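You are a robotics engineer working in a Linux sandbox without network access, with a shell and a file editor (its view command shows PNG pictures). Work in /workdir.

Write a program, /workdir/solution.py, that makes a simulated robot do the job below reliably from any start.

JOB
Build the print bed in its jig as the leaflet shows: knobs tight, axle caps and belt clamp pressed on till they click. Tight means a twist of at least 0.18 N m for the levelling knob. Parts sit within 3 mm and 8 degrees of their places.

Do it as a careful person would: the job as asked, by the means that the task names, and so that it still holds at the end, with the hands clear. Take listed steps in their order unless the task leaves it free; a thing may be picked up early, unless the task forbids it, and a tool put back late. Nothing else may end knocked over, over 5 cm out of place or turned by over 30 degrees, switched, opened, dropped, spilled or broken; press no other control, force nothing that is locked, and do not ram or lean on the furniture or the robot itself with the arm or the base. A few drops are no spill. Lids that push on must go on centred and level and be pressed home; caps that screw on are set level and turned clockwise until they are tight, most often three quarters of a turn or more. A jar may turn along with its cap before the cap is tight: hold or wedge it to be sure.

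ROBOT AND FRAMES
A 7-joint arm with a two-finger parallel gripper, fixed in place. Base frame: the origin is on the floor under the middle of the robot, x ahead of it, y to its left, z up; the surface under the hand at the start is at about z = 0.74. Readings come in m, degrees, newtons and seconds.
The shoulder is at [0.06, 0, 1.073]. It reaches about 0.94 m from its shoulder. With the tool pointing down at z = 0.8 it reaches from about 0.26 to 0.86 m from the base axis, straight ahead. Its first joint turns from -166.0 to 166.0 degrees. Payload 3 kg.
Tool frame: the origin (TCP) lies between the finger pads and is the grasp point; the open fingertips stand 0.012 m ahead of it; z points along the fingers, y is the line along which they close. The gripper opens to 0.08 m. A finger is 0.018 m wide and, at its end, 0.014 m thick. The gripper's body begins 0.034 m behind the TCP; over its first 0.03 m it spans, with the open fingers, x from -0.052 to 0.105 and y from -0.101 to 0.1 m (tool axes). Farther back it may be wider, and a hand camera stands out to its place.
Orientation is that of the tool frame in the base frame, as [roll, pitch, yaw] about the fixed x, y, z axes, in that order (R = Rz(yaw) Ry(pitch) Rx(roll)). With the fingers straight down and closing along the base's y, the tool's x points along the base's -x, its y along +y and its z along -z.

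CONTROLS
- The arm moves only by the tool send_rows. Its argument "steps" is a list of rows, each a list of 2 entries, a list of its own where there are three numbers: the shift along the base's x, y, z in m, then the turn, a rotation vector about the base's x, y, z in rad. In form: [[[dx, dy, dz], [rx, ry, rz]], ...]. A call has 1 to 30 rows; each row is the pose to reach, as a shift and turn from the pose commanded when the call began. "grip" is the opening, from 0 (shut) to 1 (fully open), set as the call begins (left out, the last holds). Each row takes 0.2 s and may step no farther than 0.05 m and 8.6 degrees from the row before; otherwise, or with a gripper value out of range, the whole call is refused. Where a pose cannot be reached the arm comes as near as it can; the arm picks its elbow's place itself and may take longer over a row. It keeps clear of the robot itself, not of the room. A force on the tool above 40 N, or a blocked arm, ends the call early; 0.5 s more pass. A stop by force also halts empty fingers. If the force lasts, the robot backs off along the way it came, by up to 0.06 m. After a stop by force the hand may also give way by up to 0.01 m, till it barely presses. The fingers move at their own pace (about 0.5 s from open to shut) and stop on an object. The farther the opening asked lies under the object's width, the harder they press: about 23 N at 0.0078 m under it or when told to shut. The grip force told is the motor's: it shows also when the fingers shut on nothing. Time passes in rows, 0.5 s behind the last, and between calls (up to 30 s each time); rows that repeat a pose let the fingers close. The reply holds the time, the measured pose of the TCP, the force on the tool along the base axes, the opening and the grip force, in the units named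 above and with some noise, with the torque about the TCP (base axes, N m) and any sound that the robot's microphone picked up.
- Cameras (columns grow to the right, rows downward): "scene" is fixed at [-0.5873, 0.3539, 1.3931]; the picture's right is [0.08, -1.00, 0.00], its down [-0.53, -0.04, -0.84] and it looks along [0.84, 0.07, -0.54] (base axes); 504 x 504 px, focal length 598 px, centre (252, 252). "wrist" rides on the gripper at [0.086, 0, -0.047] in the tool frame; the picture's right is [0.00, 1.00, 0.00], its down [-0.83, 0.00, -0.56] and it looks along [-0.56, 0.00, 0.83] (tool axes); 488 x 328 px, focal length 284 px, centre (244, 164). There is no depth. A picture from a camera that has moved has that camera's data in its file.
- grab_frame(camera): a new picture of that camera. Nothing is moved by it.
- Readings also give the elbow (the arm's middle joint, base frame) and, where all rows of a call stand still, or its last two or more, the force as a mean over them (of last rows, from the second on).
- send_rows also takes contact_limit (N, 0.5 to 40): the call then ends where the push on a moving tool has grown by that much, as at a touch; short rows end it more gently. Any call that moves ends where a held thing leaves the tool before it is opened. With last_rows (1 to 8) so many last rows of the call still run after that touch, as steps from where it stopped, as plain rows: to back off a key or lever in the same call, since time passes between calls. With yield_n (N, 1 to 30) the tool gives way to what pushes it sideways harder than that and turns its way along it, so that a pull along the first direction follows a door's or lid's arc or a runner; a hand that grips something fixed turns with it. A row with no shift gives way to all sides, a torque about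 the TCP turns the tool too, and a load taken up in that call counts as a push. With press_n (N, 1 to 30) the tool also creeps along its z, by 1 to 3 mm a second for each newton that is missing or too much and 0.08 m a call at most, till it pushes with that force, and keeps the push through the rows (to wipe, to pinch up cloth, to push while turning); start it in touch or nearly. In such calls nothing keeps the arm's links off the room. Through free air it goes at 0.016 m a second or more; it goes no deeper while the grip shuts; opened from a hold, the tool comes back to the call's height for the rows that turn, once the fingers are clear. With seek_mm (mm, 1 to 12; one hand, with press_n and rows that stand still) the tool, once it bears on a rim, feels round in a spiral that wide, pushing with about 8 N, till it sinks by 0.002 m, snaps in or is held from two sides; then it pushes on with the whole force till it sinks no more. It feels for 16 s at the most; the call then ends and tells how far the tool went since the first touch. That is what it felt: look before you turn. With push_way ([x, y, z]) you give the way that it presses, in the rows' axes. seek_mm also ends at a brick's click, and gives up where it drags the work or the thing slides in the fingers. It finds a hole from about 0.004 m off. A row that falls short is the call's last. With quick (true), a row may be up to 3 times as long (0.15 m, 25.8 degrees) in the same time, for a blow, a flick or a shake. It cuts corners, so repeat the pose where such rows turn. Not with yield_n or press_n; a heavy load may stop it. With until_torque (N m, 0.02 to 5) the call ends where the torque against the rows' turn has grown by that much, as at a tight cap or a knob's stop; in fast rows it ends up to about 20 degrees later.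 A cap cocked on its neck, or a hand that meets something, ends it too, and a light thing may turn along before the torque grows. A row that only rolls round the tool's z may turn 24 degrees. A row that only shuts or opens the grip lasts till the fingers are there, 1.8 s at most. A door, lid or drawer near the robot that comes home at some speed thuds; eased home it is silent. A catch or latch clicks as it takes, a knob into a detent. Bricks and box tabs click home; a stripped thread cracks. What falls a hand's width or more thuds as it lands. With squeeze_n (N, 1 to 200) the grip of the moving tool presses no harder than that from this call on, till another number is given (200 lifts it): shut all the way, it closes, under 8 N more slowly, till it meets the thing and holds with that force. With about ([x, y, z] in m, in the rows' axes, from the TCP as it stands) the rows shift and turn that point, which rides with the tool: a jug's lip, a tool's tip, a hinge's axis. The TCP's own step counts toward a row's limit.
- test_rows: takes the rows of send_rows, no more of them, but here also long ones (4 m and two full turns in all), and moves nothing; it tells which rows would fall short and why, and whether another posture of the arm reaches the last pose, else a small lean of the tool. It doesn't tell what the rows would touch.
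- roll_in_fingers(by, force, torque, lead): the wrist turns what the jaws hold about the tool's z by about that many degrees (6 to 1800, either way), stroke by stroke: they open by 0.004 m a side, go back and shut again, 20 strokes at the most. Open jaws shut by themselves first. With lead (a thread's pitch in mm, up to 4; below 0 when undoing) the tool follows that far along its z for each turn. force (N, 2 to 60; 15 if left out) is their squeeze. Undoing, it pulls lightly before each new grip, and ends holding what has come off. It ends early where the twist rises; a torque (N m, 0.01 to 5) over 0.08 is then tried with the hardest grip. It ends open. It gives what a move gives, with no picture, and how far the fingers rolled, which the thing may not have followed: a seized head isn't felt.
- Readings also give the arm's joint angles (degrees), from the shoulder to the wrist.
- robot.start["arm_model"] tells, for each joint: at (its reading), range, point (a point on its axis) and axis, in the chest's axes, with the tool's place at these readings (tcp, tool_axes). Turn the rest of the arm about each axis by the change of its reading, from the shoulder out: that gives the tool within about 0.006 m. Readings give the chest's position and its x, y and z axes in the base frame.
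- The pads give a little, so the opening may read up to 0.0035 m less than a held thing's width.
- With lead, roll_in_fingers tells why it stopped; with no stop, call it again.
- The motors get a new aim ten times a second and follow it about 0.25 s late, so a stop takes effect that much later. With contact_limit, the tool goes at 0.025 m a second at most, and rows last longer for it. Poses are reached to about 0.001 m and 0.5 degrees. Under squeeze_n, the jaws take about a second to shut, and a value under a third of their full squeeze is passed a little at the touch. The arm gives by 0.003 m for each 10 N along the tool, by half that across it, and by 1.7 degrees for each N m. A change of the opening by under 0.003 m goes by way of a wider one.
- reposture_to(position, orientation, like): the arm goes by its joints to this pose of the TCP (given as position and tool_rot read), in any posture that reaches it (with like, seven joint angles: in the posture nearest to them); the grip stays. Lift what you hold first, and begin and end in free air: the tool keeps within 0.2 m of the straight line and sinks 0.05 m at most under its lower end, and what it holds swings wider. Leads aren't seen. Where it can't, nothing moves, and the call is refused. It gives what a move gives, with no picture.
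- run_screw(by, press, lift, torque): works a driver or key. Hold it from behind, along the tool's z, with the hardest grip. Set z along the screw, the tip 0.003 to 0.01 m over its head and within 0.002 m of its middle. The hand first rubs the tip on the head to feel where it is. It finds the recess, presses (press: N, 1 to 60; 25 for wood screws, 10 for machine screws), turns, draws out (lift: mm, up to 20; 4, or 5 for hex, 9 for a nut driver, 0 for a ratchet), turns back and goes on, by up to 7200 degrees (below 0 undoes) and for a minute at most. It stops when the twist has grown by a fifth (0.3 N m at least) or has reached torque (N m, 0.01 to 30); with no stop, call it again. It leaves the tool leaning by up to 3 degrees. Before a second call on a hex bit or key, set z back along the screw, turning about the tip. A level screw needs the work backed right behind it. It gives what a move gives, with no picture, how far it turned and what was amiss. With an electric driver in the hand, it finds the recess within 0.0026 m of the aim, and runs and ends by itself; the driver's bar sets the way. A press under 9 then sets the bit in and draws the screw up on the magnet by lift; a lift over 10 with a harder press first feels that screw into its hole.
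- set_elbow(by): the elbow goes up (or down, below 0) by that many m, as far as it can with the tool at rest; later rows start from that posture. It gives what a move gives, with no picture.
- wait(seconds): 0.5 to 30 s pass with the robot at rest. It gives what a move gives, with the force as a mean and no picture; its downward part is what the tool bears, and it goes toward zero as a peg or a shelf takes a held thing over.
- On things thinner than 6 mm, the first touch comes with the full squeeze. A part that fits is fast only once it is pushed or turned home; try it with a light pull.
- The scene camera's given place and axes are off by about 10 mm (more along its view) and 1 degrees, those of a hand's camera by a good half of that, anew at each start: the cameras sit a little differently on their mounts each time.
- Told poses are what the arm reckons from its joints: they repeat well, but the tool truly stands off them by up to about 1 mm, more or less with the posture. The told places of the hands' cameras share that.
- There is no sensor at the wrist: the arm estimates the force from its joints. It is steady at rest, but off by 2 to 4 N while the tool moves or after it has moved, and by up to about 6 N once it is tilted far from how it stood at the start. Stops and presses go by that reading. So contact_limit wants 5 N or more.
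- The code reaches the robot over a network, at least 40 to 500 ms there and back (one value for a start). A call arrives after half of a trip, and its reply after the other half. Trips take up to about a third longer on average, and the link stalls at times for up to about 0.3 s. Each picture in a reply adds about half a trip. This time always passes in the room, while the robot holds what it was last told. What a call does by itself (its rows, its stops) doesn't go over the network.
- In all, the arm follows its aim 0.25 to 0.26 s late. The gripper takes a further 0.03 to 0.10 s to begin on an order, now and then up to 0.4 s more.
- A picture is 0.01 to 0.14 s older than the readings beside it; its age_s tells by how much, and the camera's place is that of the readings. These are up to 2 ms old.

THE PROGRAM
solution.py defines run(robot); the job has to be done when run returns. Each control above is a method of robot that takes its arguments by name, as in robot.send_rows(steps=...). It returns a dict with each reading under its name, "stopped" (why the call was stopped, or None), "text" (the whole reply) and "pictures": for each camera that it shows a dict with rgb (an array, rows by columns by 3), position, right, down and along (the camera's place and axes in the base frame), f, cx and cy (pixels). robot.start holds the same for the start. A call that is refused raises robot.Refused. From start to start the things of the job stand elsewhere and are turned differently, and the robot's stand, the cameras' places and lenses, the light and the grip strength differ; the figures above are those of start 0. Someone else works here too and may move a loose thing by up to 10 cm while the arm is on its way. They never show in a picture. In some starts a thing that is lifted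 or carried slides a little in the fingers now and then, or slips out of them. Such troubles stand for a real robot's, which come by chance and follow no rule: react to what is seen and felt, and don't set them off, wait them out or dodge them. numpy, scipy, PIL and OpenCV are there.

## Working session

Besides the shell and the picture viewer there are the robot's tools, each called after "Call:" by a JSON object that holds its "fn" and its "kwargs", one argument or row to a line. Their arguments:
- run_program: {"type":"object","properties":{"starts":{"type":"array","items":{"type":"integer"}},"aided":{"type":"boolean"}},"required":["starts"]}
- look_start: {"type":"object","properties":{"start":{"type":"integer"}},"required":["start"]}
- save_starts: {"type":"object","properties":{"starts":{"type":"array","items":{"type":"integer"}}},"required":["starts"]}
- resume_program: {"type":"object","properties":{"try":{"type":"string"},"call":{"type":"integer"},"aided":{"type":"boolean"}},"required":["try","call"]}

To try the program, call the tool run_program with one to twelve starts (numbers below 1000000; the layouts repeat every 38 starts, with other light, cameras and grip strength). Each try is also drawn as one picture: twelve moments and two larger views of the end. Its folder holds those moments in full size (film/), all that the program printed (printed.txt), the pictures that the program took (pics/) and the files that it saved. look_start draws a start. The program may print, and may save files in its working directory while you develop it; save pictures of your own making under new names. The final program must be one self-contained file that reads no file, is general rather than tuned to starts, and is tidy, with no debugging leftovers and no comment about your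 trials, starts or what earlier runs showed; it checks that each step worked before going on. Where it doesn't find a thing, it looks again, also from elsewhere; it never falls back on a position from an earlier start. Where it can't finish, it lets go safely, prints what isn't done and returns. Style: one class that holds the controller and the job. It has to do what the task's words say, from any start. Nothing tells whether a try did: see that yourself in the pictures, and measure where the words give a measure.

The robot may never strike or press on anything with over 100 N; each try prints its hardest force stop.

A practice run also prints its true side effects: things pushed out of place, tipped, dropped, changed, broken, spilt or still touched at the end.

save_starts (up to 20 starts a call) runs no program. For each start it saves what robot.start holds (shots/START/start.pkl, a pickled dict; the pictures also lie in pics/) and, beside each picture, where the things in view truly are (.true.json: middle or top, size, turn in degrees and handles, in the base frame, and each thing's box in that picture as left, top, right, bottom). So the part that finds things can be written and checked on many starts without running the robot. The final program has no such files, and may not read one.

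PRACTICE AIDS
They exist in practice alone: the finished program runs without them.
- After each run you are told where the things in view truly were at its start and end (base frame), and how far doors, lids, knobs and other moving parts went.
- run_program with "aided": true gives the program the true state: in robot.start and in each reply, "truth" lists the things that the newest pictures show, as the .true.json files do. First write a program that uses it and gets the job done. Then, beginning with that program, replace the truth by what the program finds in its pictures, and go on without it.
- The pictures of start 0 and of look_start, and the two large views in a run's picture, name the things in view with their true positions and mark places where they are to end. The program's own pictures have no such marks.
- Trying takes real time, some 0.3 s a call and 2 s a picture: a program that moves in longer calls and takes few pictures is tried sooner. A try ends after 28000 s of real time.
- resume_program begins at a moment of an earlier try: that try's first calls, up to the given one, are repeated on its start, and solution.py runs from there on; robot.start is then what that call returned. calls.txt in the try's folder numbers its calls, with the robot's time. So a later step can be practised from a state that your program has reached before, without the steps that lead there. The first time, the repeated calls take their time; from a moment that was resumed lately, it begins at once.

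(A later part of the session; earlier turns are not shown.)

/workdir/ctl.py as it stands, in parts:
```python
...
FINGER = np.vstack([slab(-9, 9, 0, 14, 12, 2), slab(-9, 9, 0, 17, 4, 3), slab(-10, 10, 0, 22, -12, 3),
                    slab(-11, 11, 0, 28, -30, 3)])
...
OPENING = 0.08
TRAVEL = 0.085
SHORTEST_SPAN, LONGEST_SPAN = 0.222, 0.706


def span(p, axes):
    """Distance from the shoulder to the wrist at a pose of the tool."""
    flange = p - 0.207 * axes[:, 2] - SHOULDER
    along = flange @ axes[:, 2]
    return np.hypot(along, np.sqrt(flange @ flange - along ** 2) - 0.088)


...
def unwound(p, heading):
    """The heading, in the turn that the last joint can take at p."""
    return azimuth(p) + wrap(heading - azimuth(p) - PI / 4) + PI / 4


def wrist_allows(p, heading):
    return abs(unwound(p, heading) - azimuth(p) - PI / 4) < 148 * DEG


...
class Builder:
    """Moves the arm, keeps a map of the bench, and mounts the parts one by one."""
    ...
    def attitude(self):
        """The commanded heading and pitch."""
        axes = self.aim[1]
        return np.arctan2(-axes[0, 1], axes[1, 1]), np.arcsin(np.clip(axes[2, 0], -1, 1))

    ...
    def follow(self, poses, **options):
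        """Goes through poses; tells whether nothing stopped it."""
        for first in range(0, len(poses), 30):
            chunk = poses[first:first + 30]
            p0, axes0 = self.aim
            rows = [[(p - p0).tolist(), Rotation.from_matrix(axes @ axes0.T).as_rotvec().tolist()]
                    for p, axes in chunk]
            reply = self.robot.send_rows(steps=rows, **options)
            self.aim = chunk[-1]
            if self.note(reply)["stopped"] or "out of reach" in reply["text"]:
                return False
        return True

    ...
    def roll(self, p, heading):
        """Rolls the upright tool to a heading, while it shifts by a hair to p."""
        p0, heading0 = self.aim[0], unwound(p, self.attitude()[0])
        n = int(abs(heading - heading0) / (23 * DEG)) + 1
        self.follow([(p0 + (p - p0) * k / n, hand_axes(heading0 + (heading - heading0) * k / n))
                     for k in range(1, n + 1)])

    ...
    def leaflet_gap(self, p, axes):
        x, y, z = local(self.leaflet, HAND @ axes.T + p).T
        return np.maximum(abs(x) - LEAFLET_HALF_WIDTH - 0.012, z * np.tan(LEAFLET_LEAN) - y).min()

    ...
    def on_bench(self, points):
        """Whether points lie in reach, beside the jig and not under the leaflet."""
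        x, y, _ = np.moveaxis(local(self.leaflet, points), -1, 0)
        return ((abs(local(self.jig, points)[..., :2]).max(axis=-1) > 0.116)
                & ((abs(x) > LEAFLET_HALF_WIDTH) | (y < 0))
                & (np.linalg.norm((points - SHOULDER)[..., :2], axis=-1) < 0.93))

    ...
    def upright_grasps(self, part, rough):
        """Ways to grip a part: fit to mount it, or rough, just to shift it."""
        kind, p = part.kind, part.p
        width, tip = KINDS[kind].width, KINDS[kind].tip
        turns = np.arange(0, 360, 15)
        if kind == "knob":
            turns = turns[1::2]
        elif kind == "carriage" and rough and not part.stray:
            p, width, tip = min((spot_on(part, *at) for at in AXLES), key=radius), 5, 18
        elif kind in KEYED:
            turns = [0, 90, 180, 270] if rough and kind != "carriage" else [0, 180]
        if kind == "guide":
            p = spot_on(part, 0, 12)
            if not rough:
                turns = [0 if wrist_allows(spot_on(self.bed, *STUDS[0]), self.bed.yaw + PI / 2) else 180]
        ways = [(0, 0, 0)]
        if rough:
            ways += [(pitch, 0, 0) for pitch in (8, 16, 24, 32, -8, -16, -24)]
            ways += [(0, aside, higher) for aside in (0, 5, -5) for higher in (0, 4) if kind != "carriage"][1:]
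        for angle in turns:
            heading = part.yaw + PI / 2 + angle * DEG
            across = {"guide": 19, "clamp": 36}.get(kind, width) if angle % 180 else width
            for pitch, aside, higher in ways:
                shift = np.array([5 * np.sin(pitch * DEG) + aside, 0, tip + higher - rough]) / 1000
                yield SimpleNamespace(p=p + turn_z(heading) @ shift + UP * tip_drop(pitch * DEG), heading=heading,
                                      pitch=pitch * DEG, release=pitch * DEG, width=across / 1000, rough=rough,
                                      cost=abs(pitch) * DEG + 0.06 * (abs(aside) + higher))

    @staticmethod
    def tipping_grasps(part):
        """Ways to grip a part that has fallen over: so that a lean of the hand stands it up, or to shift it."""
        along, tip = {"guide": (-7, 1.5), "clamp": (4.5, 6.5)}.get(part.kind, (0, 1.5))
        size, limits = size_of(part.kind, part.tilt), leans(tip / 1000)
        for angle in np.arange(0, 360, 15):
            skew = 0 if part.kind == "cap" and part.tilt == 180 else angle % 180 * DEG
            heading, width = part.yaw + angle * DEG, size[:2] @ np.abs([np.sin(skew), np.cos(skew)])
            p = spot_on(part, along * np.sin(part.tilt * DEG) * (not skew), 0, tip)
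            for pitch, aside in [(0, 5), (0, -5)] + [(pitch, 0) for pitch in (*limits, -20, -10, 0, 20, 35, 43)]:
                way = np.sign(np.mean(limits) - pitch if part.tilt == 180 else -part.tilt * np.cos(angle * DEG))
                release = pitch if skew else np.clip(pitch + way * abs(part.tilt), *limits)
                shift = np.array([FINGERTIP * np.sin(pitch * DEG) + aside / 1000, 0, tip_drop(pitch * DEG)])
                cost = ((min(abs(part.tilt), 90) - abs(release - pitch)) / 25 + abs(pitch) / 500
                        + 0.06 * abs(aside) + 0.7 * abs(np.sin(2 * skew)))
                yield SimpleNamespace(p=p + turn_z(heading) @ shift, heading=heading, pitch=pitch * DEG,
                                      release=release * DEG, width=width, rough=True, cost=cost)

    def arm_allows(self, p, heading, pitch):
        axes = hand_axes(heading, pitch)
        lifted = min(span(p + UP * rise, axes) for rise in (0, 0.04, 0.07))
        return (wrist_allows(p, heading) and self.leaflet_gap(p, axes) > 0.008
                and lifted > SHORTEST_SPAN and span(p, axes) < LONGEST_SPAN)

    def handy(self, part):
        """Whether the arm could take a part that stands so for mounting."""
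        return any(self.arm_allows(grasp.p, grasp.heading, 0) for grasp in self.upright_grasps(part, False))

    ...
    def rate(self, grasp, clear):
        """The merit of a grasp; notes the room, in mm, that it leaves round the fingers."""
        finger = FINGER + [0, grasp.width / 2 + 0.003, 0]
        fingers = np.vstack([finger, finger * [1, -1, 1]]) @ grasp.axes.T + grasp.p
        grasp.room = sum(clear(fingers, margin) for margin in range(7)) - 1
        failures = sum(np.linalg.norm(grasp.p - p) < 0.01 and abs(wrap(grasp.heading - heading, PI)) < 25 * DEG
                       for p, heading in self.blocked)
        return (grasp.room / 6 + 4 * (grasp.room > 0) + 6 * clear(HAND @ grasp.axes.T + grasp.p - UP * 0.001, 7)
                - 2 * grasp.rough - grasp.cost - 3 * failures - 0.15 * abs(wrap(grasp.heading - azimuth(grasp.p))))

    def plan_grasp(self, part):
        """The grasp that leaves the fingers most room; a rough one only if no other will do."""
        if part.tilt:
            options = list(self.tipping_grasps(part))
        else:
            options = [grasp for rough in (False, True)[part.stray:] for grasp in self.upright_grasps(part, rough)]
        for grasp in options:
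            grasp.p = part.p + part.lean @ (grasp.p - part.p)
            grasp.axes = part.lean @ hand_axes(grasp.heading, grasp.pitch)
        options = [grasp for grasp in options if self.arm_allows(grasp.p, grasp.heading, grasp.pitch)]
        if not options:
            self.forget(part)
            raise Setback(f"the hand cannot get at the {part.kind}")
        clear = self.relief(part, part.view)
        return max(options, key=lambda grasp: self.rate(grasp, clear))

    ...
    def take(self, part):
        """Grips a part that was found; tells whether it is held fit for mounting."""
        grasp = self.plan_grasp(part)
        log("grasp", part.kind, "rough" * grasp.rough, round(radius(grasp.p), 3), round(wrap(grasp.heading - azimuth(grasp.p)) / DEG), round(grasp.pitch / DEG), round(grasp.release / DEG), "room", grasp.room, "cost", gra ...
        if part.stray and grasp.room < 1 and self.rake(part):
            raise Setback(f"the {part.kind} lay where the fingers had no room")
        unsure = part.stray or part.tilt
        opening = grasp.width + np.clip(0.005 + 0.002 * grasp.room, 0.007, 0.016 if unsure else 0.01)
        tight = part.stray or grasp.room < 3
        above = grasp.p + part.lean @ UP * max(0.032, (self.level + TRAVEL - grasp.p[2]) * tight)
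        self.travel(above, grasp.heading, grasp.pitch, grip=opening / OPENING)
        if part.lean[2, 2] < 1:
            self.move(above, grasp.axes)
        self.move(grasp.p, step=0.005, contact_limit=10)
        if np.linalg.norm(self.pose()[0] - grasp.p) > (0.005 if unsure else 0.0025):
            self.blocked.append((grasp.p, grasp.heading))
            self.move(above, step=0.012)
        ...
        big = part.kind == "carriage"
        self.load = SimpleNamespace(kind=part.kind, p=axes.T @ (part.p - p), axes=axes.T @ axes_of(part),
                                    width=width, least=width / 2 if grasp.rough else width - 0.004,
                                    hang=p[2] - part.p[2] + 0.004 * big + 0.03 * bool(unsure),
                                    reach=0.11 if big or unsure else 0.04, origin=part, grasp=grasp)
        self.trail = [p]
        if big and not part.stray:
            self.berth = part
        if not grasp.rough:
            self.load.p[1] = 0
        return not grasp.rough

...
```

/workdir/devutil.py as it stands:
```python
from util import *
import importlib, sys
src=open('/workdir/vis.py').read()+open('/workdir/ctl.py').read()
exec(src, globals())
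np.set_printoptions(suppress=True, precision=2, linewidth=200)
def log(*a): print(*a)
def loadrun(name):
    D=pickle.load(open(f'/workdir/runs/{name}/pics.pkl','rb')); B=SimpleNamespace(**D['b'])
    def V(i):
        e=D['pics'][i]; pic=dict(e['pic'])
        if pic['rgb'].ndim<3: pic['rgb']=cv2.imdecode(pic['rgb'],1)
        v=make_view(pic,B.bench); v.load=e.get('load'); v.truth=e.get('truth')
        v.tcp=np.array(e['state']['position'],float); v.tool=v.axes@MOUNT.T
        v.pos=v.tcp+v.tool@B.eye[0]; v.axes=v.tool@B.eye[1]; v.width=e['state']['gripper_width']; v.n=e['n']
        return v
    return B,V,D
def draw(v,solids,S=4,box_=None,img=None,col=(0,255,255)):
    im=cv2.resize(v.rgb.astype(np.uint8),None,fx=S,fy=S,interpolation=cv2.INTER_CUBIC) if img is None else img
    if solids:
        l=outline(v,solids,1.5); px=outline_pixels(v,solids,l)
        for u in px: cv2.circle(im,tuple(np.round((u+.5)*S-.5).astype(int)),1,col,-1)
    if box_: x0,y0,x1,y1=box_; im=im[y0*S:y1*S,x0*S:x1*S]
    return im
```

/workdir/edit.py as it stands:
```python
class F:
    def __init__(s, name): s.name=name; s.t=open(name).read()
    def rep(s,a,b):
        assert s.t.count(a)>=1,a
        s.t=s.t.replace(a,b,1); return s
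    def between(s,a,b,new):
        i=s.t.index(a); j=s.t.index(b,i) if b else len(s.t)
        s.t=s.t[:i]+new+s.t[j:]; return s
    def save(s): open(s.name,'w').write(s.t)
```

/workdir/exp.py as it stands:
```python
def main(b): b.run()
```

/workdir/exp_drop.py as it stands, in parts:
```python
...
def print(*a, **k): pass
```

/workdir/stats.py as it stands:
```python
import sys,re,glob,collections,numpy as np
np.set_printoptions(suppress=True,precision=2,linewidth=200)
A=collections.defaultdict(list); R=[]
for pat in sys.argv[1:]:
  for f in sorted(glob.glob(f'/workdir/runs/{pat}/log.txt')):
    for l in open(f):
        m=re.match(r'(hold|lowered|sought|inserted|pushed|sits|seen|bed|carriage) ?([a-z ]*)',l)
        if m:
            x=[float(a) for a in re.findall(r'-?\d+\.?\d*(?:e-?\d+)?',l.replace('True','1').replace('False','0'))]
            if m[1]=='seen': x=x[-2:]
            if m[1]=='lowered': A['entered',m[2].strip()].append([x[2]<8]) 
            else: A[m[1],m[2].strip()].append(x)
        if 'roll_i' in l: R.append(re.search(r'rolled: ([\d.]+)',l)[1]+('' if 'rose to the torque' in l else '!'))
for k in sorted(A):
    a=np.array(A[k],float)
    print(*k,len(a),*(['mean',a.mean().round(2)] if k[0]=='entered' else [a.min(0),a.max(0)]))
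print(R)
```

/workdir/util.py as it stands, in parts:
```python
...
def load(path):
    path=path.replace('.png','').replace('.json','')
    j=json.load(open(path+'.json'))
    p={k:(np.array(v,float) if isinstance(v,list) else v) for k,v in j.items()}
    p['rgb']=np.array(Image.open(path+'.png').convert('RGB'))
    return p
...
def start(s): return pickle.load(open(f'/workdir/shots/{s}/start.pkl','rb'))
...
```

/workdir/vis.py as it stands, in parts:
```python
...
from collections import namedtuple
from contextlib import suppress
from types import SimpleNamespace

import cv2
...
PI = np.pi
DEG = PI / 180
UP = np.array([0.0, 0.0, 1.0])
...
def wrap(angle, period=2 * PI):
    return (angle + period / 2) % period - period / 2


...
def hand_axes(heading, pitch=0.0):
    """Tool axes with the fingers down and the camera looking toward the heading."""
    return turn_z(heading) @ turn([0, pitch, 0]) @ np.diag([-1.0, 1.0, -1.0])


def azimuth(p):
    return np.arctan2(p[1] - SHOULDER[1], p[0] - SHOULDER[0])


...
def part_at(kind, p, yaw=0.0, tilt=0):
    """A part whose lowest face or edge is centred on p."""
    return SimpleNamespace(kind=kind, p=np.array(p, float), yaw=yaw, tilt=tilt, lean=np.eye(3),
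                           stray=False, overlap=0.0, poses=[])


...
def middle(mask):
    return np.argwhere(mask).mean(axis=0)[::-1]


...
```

View /workdir/v/a.png

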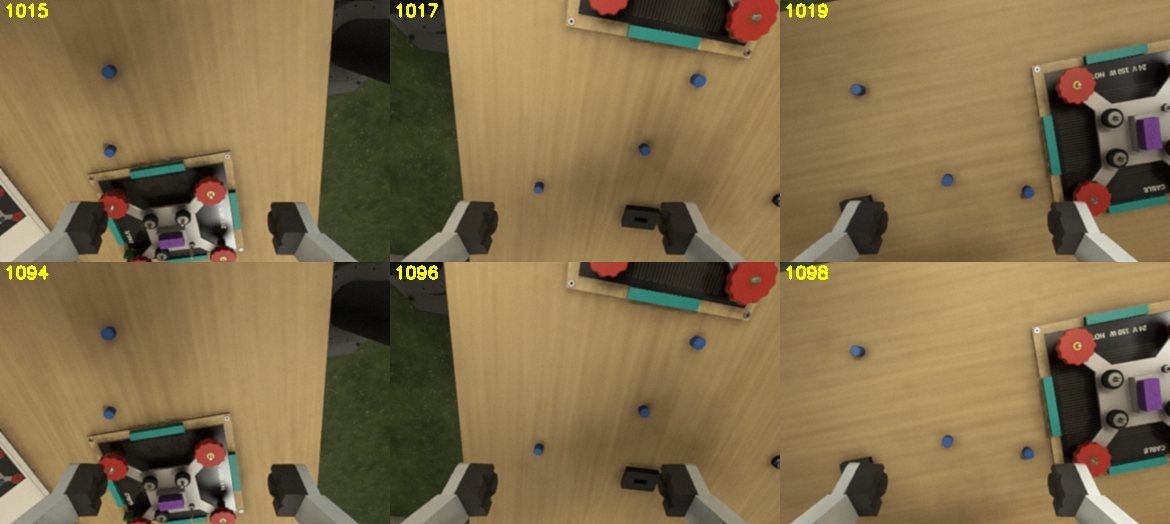

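```bash
cd /workdir && python3 - <<'EOF'
from edit import F
c=F('ctl.py')
c.rep('''def wrist_allows(p, heading):
    return abs(unwound(p, heading) - azimuth(p) - PI / 4) < 148 * DEG
''','''def wrist_allows(p, heading, limit=148):
    return abs(unwound(p, heading) - azimuth(p) - PI / 4) < limit * DEG
''')
c.rep('''        for first in range(0, len(poses), 30):
            chunk = poses[first:first + 30]
''','''        for first in range(0, len(poses), 29):
            chunk = poses[max(first - 1, 0):first + 29]
''')
c.rep('''        p0, heading0 = self.aim[0], unwound(p, self.attitude()[0])
''','''        p0, heading0 = p + np.clip(self.aim[0] - p, -0.0006, 0.0006), unwound(p, self.attitude()[0])
''')
c.rep('''hand_axes(heading0 + (heading - heading0) * k / n))
                     for k in range(1, n + 1)])''','''hand_axes(heading0 + (heading - heading0) * k / n))
                     for k in range(n + 1)])''')
c.rep("for pitch in (8, 16, 24, 32, -8, -16, -24)]","for pitch in (8, 16, 24, 32, 40, -8, -16, -24)]")
c.between('''    def arm_allows(self, p, heading, pitch):''','''    def handy(self, part):''','''    @staticmethod
    def sweeping_grasps(grasp):
        """A grasp with the hand shifted to either side, so that one finger pushes the part to the middle."""
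        for share in 0, 0.5, -0.5, 1, -1:
            shifted = copy(grasp)
            shifted.sweep = share * (OPENING - 0.012 - grasp.width) / 2
            shifted.p = grasp.p + grasp.axes[:, 1] * shifted.sweep
            shifted.cost = grasp.cost + 20 * abs(shifted.sweep)
            yield shifted

    def arm_allows(self, p, heading, pitch, barely=False):
        """Whether the arm reaches a pose and can lift from it, clear of the leaflet."""
        axes = hand_axes(heading, pitch)
        lifted = min(span(p + UP * rise, axes) for rise in (0, 0.04, 0.07))
        return (wrist_allows(p, heading, 156 if barely else 148) and lifted > SHORTEST_SPAN
                and span(p, axes) < LONGEST_SPAN + 0.004 * barely
                and self.leaflet_gap(p, axes) > (0 if barely else LEAFLET_ROOM))

''')
c.rep('''        finger = FINGER + [0, grasp.width / 2 + 0.003, 0]
''','''        finger = np.vstack([FINGER + [0, grasp.width / 2 + 0.003 + wider, 0] for wider in {0, abs(grasp.sweep)}])
''')
c.rep('''                - 2 * grasp.rough - grasp.cost - 3 * failures - 0.15 * abs(wrap(grasp.heading - azimuth(grasp.p))))
''','''                - 2 * grasp.rough - grasp.cost - 3 * failures - 0.15 * abs(wrap(grasp.heading - azimuth(grasp.p)))
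                - 200 * max(0, LEAFLET_ROOM - self.leaflet_gap(grasp.p, grasp.axes)))
''')
c.rep('''            grasp.axes = part.lean @ hand_axes(grasp.heading, grasp.pitch)
        options = [grasp for grasp in options if self.arm_allows(grasp.p, grasp.heading, grasp.pitch)]
''','''            grasp.axes, grasp.sweep = part.lean @ hand_axes(grasp.heading, grasp.pitch), 0.0
        options = ([grasp for grasp in options if self.arm_allows(grasp.p, grasp.heading, grasp.pitch)]
                   or [grasp for each in options if each.rough for grasp in self.sweeping_grasps(each)
                       if self.arm_allows(grasp.p, grasp.heading, grasp.pitch, barely=True)])
''')
c.rep('''        opening = grasp.width + np.clip(0.005 + 0.002 * grasp.room, 0.007, 0.016 if unsure else 0.01)
''','''        play = np.clip(0.005 + 0.002 * grasp.room, 0.007, 0.016 if unsure else 0.01)
        opening = min(grasp.width + 2 * abs(grasp.sweep) + play, OPENING)
''')
c.rep('''        if not grasp.rough:
            self.load.p[1] = 0
''','''        self.load.p[1] = self.load.p[1] + grasp.sweep if grasp.rough else 0
''')
c.rep("SHORTEST_SPAN, LONGEST_SPAN = 0.222, 0.706\n","SHORTEST_SPAN, LONGEST_SPAN = 0.222, 0.706\nLEAFLET_ROOM = 0.008\n")
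c.rep('"room", grasp.room, "cost", grasp.cost)  # DEV','"room", grasp.room, "cost", grasp.cost, grasp.sweep)  # DEV')
c.save()
F('vis.py').rep("from contextlib import suppress\n","from contextlib import suppress\nfrom copy import copy\n").save()
EOF
cat > t25.py <<'EOF'
from devutil import *
import time
class R: start=start(30)
b=Builder(R); b.leaflet=part_at('leaflet',[0.85,0.1,0.74],-87*DEG); b.jig=b.bed=part_at('bed',[0.638,0.09,0.74],0); b.free[:]=True
part=part_at('roller',[0.901,-0.213,0.74]); part.view=None
t=time.time(); g=b.plan_grasp(part); print(time.time()-t, wrap(g.heading)/DEG,g.pitch/DEG,g.sweep,b.leaflet_gap(g.p,g.axes),span(g.p,g.axes))
for kind in ('roller','knob'):
  print(kind)
  for x in np.arange(0.94,0.79,-0.02):
    s=''
    for y in np.arange(0.5,-0.36,-0.03):
        part=part_at(kind,[x,y,0.74]); 
        if not b.on_bench(part.p): s+='#'; continue
        opts=list(b.upright_grasps(part,True))
        if any(b.arm_allows(g.p,g.heading,g.pitch) for g in opts): s+='.'; continue
        for g in opts: g.axes=hand_axes(g.heading,g.pitch)
        s+='s' if any(b.arm_allows(h.p,h.heading,h.pitch,True) for g in opts if span(g.p,g.axes)<0.73 for h in b.sweeping_grasps(g)) else 'X'
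    print(round(x,2),s)
EOF
python3 t25.py
```

```text
0.11503291130065918 -180.0 40.0 0.022000000000000002 0.010714634829746366 0.7048546195802733
roller
0.94 #####################XXXXXX##
0.92 #####XX##############XXXXXXXX
0.9 ####XXX##############XXXs.XXX
0.88 ###XXXX##############s..s..sX
0.86 #XXXXXX#############.........
0.84 XXXs.........................
0.82 XXs..........................
0.8 Xs...........................
knob
0.94 #####################XXXXXX##
0.92 #####XX##############XXXXXXXX
0.9 ####XXX##############XXXs.XXX
0.88 ###XXXX##############ss.s..sX
0.86 #XXXXXX#############.........
0.84 XXXs.........................
0.82 XXs..........................
0.8 Xs...........................
```

```bash
cd /workdir && ./build.sh && cat vis.py ctl.py dev.py exp.py > solution.py
```

```text
once: ['__init__'] [] []
attrs unused set()
undefined set()
lines 1528 longest 118
```

Call:
{"fn": "run_program", "kwargs": {
  "starts": [106,108,30],
  "aided": true
}}

```text
start 106: the program ran to its end; ended at 1072 s after 588 calls; force stops 0; side effects: none; picture: runs/028_start106/film.png
truly, at the start (base frame, m): cable guide middle [0.533, 0.236, 0.748], turned -83.0 degrees; long spacer middle [0.488, 0.02, 0.749], turned -102.0 degrees; long spacer middle [0.434, 0.3, 0.749], turned -42.0 degrees; long spacer middle [0.552, 0.576, 0.749], turned -46.0 degrees; short spacer middle [0.507, 0.539, 0.747], turned -60.0 degrees; bed carriage middle [0.669, 0.367, 0.755], turned -77.0 degrees; rail roller middle [0.463, -0.267, 0.745], turned 55.0 degrees; rail roller middle [0.745, -0.191, 0.745], turned -81.0 degrees; rail roller middle [0.448, 0.134, 0.745], turned 122.0 degrees; rail roller middle [0.901, -0.213, 0.745], turned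 163.0 degrees; levelling knob middle [0.575, -0.234, 0.745], turned -73.0 degrees; axle cap middle [0.583, 0.236, 0.747], turned 170.0 degrees; levelling knob middle [0.527, -0.11, 0.745], turned -76.0 degrees; axle cap middle [0.658, -0.156, 0.747], turned 165.0 degrees; levelling knob middle [0.719, -0.112, 0.745], turned 166.0 degrees; axle cap middle [0.696, -0.051, 0.747], turned 14.0 degrees
truly, at the end (base frame, m): cable guide middle [0.719, 0.16, 0.758], turned -91.0 degrees; long spacer middle [0.707, 0.019, 0.759], turned -103.0 degrees; bed carriage middle [0.638, 0.091, 0.783], turned -91.0 degrees; rail roller middle [0.613, 0.055, 0.783], turned 173.0 degrees; rail roller middle [0.661, 0.054, 0.783], turned 24.0 degrees; rail roller middle [0.662, 0.126, 0.783], turned -164.0 degrees; rail roller middle [0.614, 0.127, 0.783], turned 135.0 degrees; levelling knob middle [0.569, 0.161, 0.777], turned -94.0 degrees; axle cap middle [0.661, 0.054, 0.796], turned -161.0 degrees; levelling knob middle [0.707, 0.019, 0.777], turned -110.0 degrees; axle cap middle [0.613, 0.055, 0.796], turned -92.0 degrees; levelling knob middle [0.567, 0.021, 0.777], turned 115.0 degrees; axle cap middle [0.662, 0.126, 0.796], turned 118.0 degrees; levelling knob middle [0.709, 0.159, 0.777], turned -13.0 degrees; axle cap middle [0.614, 0.127, 0.796], turned 8.0 degrees; belt clamp middle [0.638, 0.091, 0.785], turned -91.0 degrees
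Trying again: the carriage slipped out of the fingers.
The print bed is built.

start 108: the program ran to its end; ended at 1174 s after 608 calls; force stops 0; side effects: none; picture: runs/028_start108/film.png
truly, at the start (base frame, m): cable guide middle [-0.009, 0.589, 0.748], turned 151.0 degrees; long spacer middle [0.064, 0.421, 0.749], turned 173.0 degrees; long spacer middle [0.154, 0.404, 0.749], turned -164.0 degrees; long spacer middle [0.081, 0.475, 0.749], turned -123.0 degrees; short spacer middle [0.229, 0.313, 0.747], turned -169.0 degrees; bed carriage middle [0.206, 0.582, 0.755], turned 135.0 degrees; rail roller middle [0.6, 0.24, 0.745], turned -119.0 degrees; rail roller middle [0.571, 0.465, 0.745], turned -138.0 degrees; rail roller middle [0.422, 0.223, 0.745], turned -92.0 degrees; rail roller middle [0.331, 0.153, 0.745], turned 13.0 degrees; levelling knob middle [0.794, 0.358, 0.745], turned -163.0 degrees; axle cap middle [0.42, 0.11, 0.747], turned 81.0 degrees; levelling knob middle [0.606, 0.027, 0.745], turned 88.0 degrees; axle cap middle [0.502, 0.317, 0.747], turned 115.0 degrees; levelling knob middle [0.47, 0.179, 0.745], turned -58.0 degrees; axle cap middle [0.272, 0.223, 0.747], turned -120.0 degrees
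truly, at the end (base frame, m): cable guide middle [0.361, 0.515, 0.758], turned -46.0 degrees; bed carriage middle [0.352, 0.409, 0.783], turned 134.0 degrees; rail roller middle [0.31, 0.418, 0.783], turned -14.0 degrees; rail roller middle [0.394, 0.4, 0.783], turned -49.0 degrees; rail roller middle [0.344, 0.451, 0.783], turned 12.0 degrees; rail roller middle [0.36, 0.366, 0.783], turned 118.0 degrees; levelling knob middle [0.351, 0.309, 0.777], turned -20.0 degrees; axle cap middle [0.36, 0.366, 0.796], turned -160.0 degrees; levelling knob middle [0.451, 0.408, 0.777], turned 84.0 degrees; axle cap middle [0.344, 0.451, 0.796], turned -142.0 degrees; levelling knob middle [0.353, 0.507, 0.777], turned -130.0 degrees; axle cap middle [0.394, 0.4, 0.796], turned -32.0 degrees; levelling knob middle [0.253, 0.409, 0.777], turned -16.0 degrees; axle cap middle [0.31, 0.418, 0.796], turned -10.0 degrees; belt clamp middle [0.352, 0.409, 0.785], turned -45.0 degrees; heated bed middle [0.352, 0.408, 0.767], turned -45.0 degrees
The print bed is built.

start 30: the program ran to its end; ended at 1335 s after 614 calls; force stops 0; side effects: none; picture: runs/028_start30/film.png
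truly, at the start (base frame, m): cable guide middle [0.533, 0.236, 0.748], turned -83.0 degrees; long spacer middle [0.488, 0.02, 0.749], turned -102.0 degrees; long spacer middle [0.434, 0.3, 0.749], turned -42.0 degrees; long spacer middle [0.552, 0.576, 0.749], turned -46.0 degrees; short spacer middle [0.507, 0.539, 0.747], turned -60.0 degrees; bed carriage middle [0.669, 0.367, 0.755], turned -77.0 degrees; rail roller middle [0.463, -0.267, 0.745], turned 55.0 degrees; rail roller middle [0.745, -0.191, 0.745], turned -81.0 degrees; rail roller middle [0.448, 0.134, 0.745], turned 122.0 degrees; rail roller middle [0.901, -0.213, 0.745], turned 163.0 degrees; levelling knob middle [0.575, -0.234, 0.745], turned -73.0 degrees; axle cap middle [0.583, 0.236, 0.747], turned 170.0 degrees; levelling knob middle [0.527, -0.11, 0.745], turned -76.0 degrees; axle cap middle [0.658, -0.156, 0.747], turned 165.0 degrees; levelling knob middle [0.719, -0.112, 0.745], turned 166.0 degrees; axle cap middle [0.696, -0.051, 0.747], turned 14.0 degrees
truly, at the end (base frame, m): cable guide middle [0.719, 0.16, 0.758], turned -91.0 degrees; long spacer middle [0.707, 0.02, 0.759], turned -154.0 degrees; bed carriage middle [0.638, 0.091, 0.783], turned -90.0 degrees; rail roller middle [0.614, 0.055, 0.783], turned 174.0 degrees; rail roller middle [0.661, 0.055, 0.783], turned 23.0 degrees; rail roller middle [0.662, 0.127, 0.783], turned -164.0 degrees; rail roller middle [0.614, 0.127, 0.783], turned 45.0 degrees; levelling knob middle [0.568, 0.161, 0.777], turned -89.0 degrees; axle cap middle [0.661, 0.055, 0.796], turned -161.0 degrees; levelling knob middle [0.707, 0.02, 0.777], turned -130.0 degrees; axle cap middle [0.613, 0.055, 0.796], turned -91.0 degrees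; levelling knob middle [0.567, 0.021, 0.777], turned 101.0 degrees; axle cap middle [0.662, 0.127, 0.796], turned 43.0 degrees; levelling knob middle [0.708, 0.16, 0.777], turned -13.0 degrees; axle cap middle [0.614, 0.127, 0.796], turned 9.0 degrees; belt clamp middle [0.638, 0.091, 0.785], turned -90.0 degrees
Trying again: the knob slid in the fingers.
Trying again: the knob does not show on its seat.
Trying again: the roller slid in the fingers.
Trying again: the roller slid in the fingers.
The print bed is built.
```

```bash
cd /workdir && grep -h "^grasp.*rough" runs/028_*/log.txt; grep -n "does not show" -B9 -A22 runs/028_start30/log.txt | cut -c1-210; python3 stats.py '028_*' | grep "^sits\|^\["
```

```text
grasp roller rough 0.867 -165 40 40 room 6 cost 0.918 0.011
grasp knob rough 0.816 6 -16 -16 room 6 cost 0.279 0.0
grasp roller rough 0.689 33 -24 -24 room 6 cost 0.419 0.0
grasp roller rough 0.867 -165 32 32 room 0 cost 0.779 0.011
531-  #447 t955 send_r {'steps': (3, [-0.5, -1.2, 25.3])} -> [0.5675, 0.1586, 0.8125] F[0.5, 1.4, 0.7] Tz-0.12 w0.0539 J[5, 24, 11, 130, -11, 26, -64]
532-  #448 t956 send_r {'steps': (2, [0.0, 0.0, 0.0]), 'grip': 0.22} -> [0.5676, 0.1588, 0.8124] F[0.2, 1.0, -0.1] Tz-0.1 w0.0178 J[5, 24, 11, 130, -11, 26, -64]
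533-  #449 t958 send_r {'steps': (1, [0.0, 0.0, -5.0]), 'contact_limit': 8} -> [0.5678, 0.1592, 0.8073] F[1.1, 0.2, 1.3] Tz0.11 w0.0178 J[5, 25, 11, 130, -11, 26, -64]
534-  #450 t960 send_r {'steps': (8, [0.0, 0.0, -15.0]), 'contact_limit': 8} -> [0.5682, 0.1586, 0.7942] F[-0.1, 0.7, 5.7] Tz0.18 w0.0182 J[6, 27, 10, 130, -12, 24, -64]
535-felt knob [-0.18 -1.   -0.64]
536-  #451 t962 send_r {'steps': (4, [0.2, 1.0, 42.6])} -> [0.5676, 0.16, 0.8346] F[-0.2, -0.3, 0.2] Tz-0.12 w0.0178 J[4, 21, 12, 131, -10, 29, -65]
537-  #452 t963 send_r {'steps': (2, [0.0, 0.0, 0.0]), 'grip': 0.7} -> [0.5677, 0.1599, 0.8345] F[-0.4, 0.0, -0.2] Tz-0.08 w0.056 J[4, 21, 12, 131, -10, 29, -65]
538-  #453 picture 49
539-sits knob 0.835 0.878 0.242
540:SETBACK the knob does not show on its seat
541-  #454 t968 send_r {'steps': (15, [-36.8, -11.6, 145.7]), 'grip': 1.0} -> [0.5311, 0.1482, 0.9806] F[1.4, -0.4, -0.4] Tz-0.25 w0.0801 J[12, 5, 6, 124, 0, 66, 0]
542-  #455 picture 50
543-  #456 t971 send_r {'steps': (10, [1.5, -171.7, -0.1]), 'grip': 1.0} -> [0.5326, -0.0234, 0.9805] F[0.0, 1.5, -0.4] Tz-0.04 w0.0801 J[1, 2, -4, 128, 0, 65, -1]
544-  #457 picture 51
545-  #458 t975 send_r {'steps': (10, [6.7, -194.0, -0.1]), 'grip': 1.0} -> [0.5397, -0.2178, 0.9805] F[2.1, 0.1, -0.4] Tz0.0 w0.0801 J[-10, 11, -15, 116, 3, 68, -2]
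546-  #459 picture 52
547-  #460 t981 send_r {'steps': (21, [100.8, 286.9, -13.6]), 'grip': 1.0} -> [0.641, 0.0692, 0.966] F[-0.6, 0.9, 0.3] Tz-0.07 w0.0801 J[2, 14, 7, 117, -12, 50, -82]
548-  #461 picture 53
549-  #462 t988 send_r {'steps': (26, [-11.7, 38.1, 0.3]), 'grip': 1.0} -> [0.6288, 0.1076, 0.9673] F[0.1, 1.2, 0.1] Tz0.0 w0.0801 J[14, 14, -5, 116, 11, 53, 63]
550-  #463 picture 54
551-  #464 t992 send_r {'steps': (15, [69.2, -8.1, 5.4]), 'grip': 1.0} -> [0.698, 0.0992, 0.9725] F[-0.7, -1.1, -0.4] Tz-0.14 w0.0801 J[9, 45, 0, 63, 0, 102, 0]
552-  #465 picture 55
553-stray 0.802 [568.81 159.82 776.84]
554-found knob [568.95 159.86 772.86] 0.49 0 0.934
555-  #466 t995 send_r {'steps': (8, [-51.9, -9.0, -76.3]), 'grip': 1.0} -> [0.6462, 0.0902, 0.896] F[1.4, 0.0, -1.3] Tz0.01 w0.0801 J[8, 31, 0, 99, 3, 70, 6]
556-  #467 picture 56
557-carriage [-0.28 -0.35 28.  ] -0.756 0.714
558-bed [ 0.35 -0.43 -0.  ] -0.341 0.937
559-  #468 t1000 send_r {'steps': (14, [-214.5, -263.8, -66.7]), 'grip': 1.0} -> [0.4312, -0.1737, 0.8292] F[0.3, 2.3, 0.7] Tz-0.02 w0.0801 J[-9, 8, -15, 154, 7, 18, -5]
560-  #469 picture 57
561-seen clamp [ 439.75 -179.04  740.84] 52.733 0 0.96 0.821
562-grasp clamp  0.42 -12 0 0 room 6 cost 0.0 0.0
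sits bearing 12 [0.07 0.88 0.  ] [0.97 0.94 0.  ]
sits cap 12 [0.11 0.77 0.97] [1.04 0.97 1.  ]
sits carriage 3 [0.36 0.91 0.97] [0.78 0.94 0.97]
sits clamp 3 [0.14 0.98 0.97] [0.69 0.99 0.99]
sits guide 3 [1.55 0.73 0.79] [1.79 0.78 0.81]
sits knob 12 [0.25 0.81 0.24] [1.24 1.   0.91]
sits long spacer 9 [0.11 0.89 0.92] [0.59 0.97 0.94]
sits short spacer 3 [0.24 0.97 0.86] [0.68 0.97 0.87]
['42.0', '11.0', '2.0', '11.0', '42.0', '12.0', '2.0', '12.0', '42.0', '11.0', '2.0', '12.0']
```

```bash
cd /workdir && ./build.sh && cp final.py solution.py && python3 -c "import solution"
```

```text
once: ['__init__'] [] []
attrs unused set()
undefined set()
lines 1528 longest 118
```

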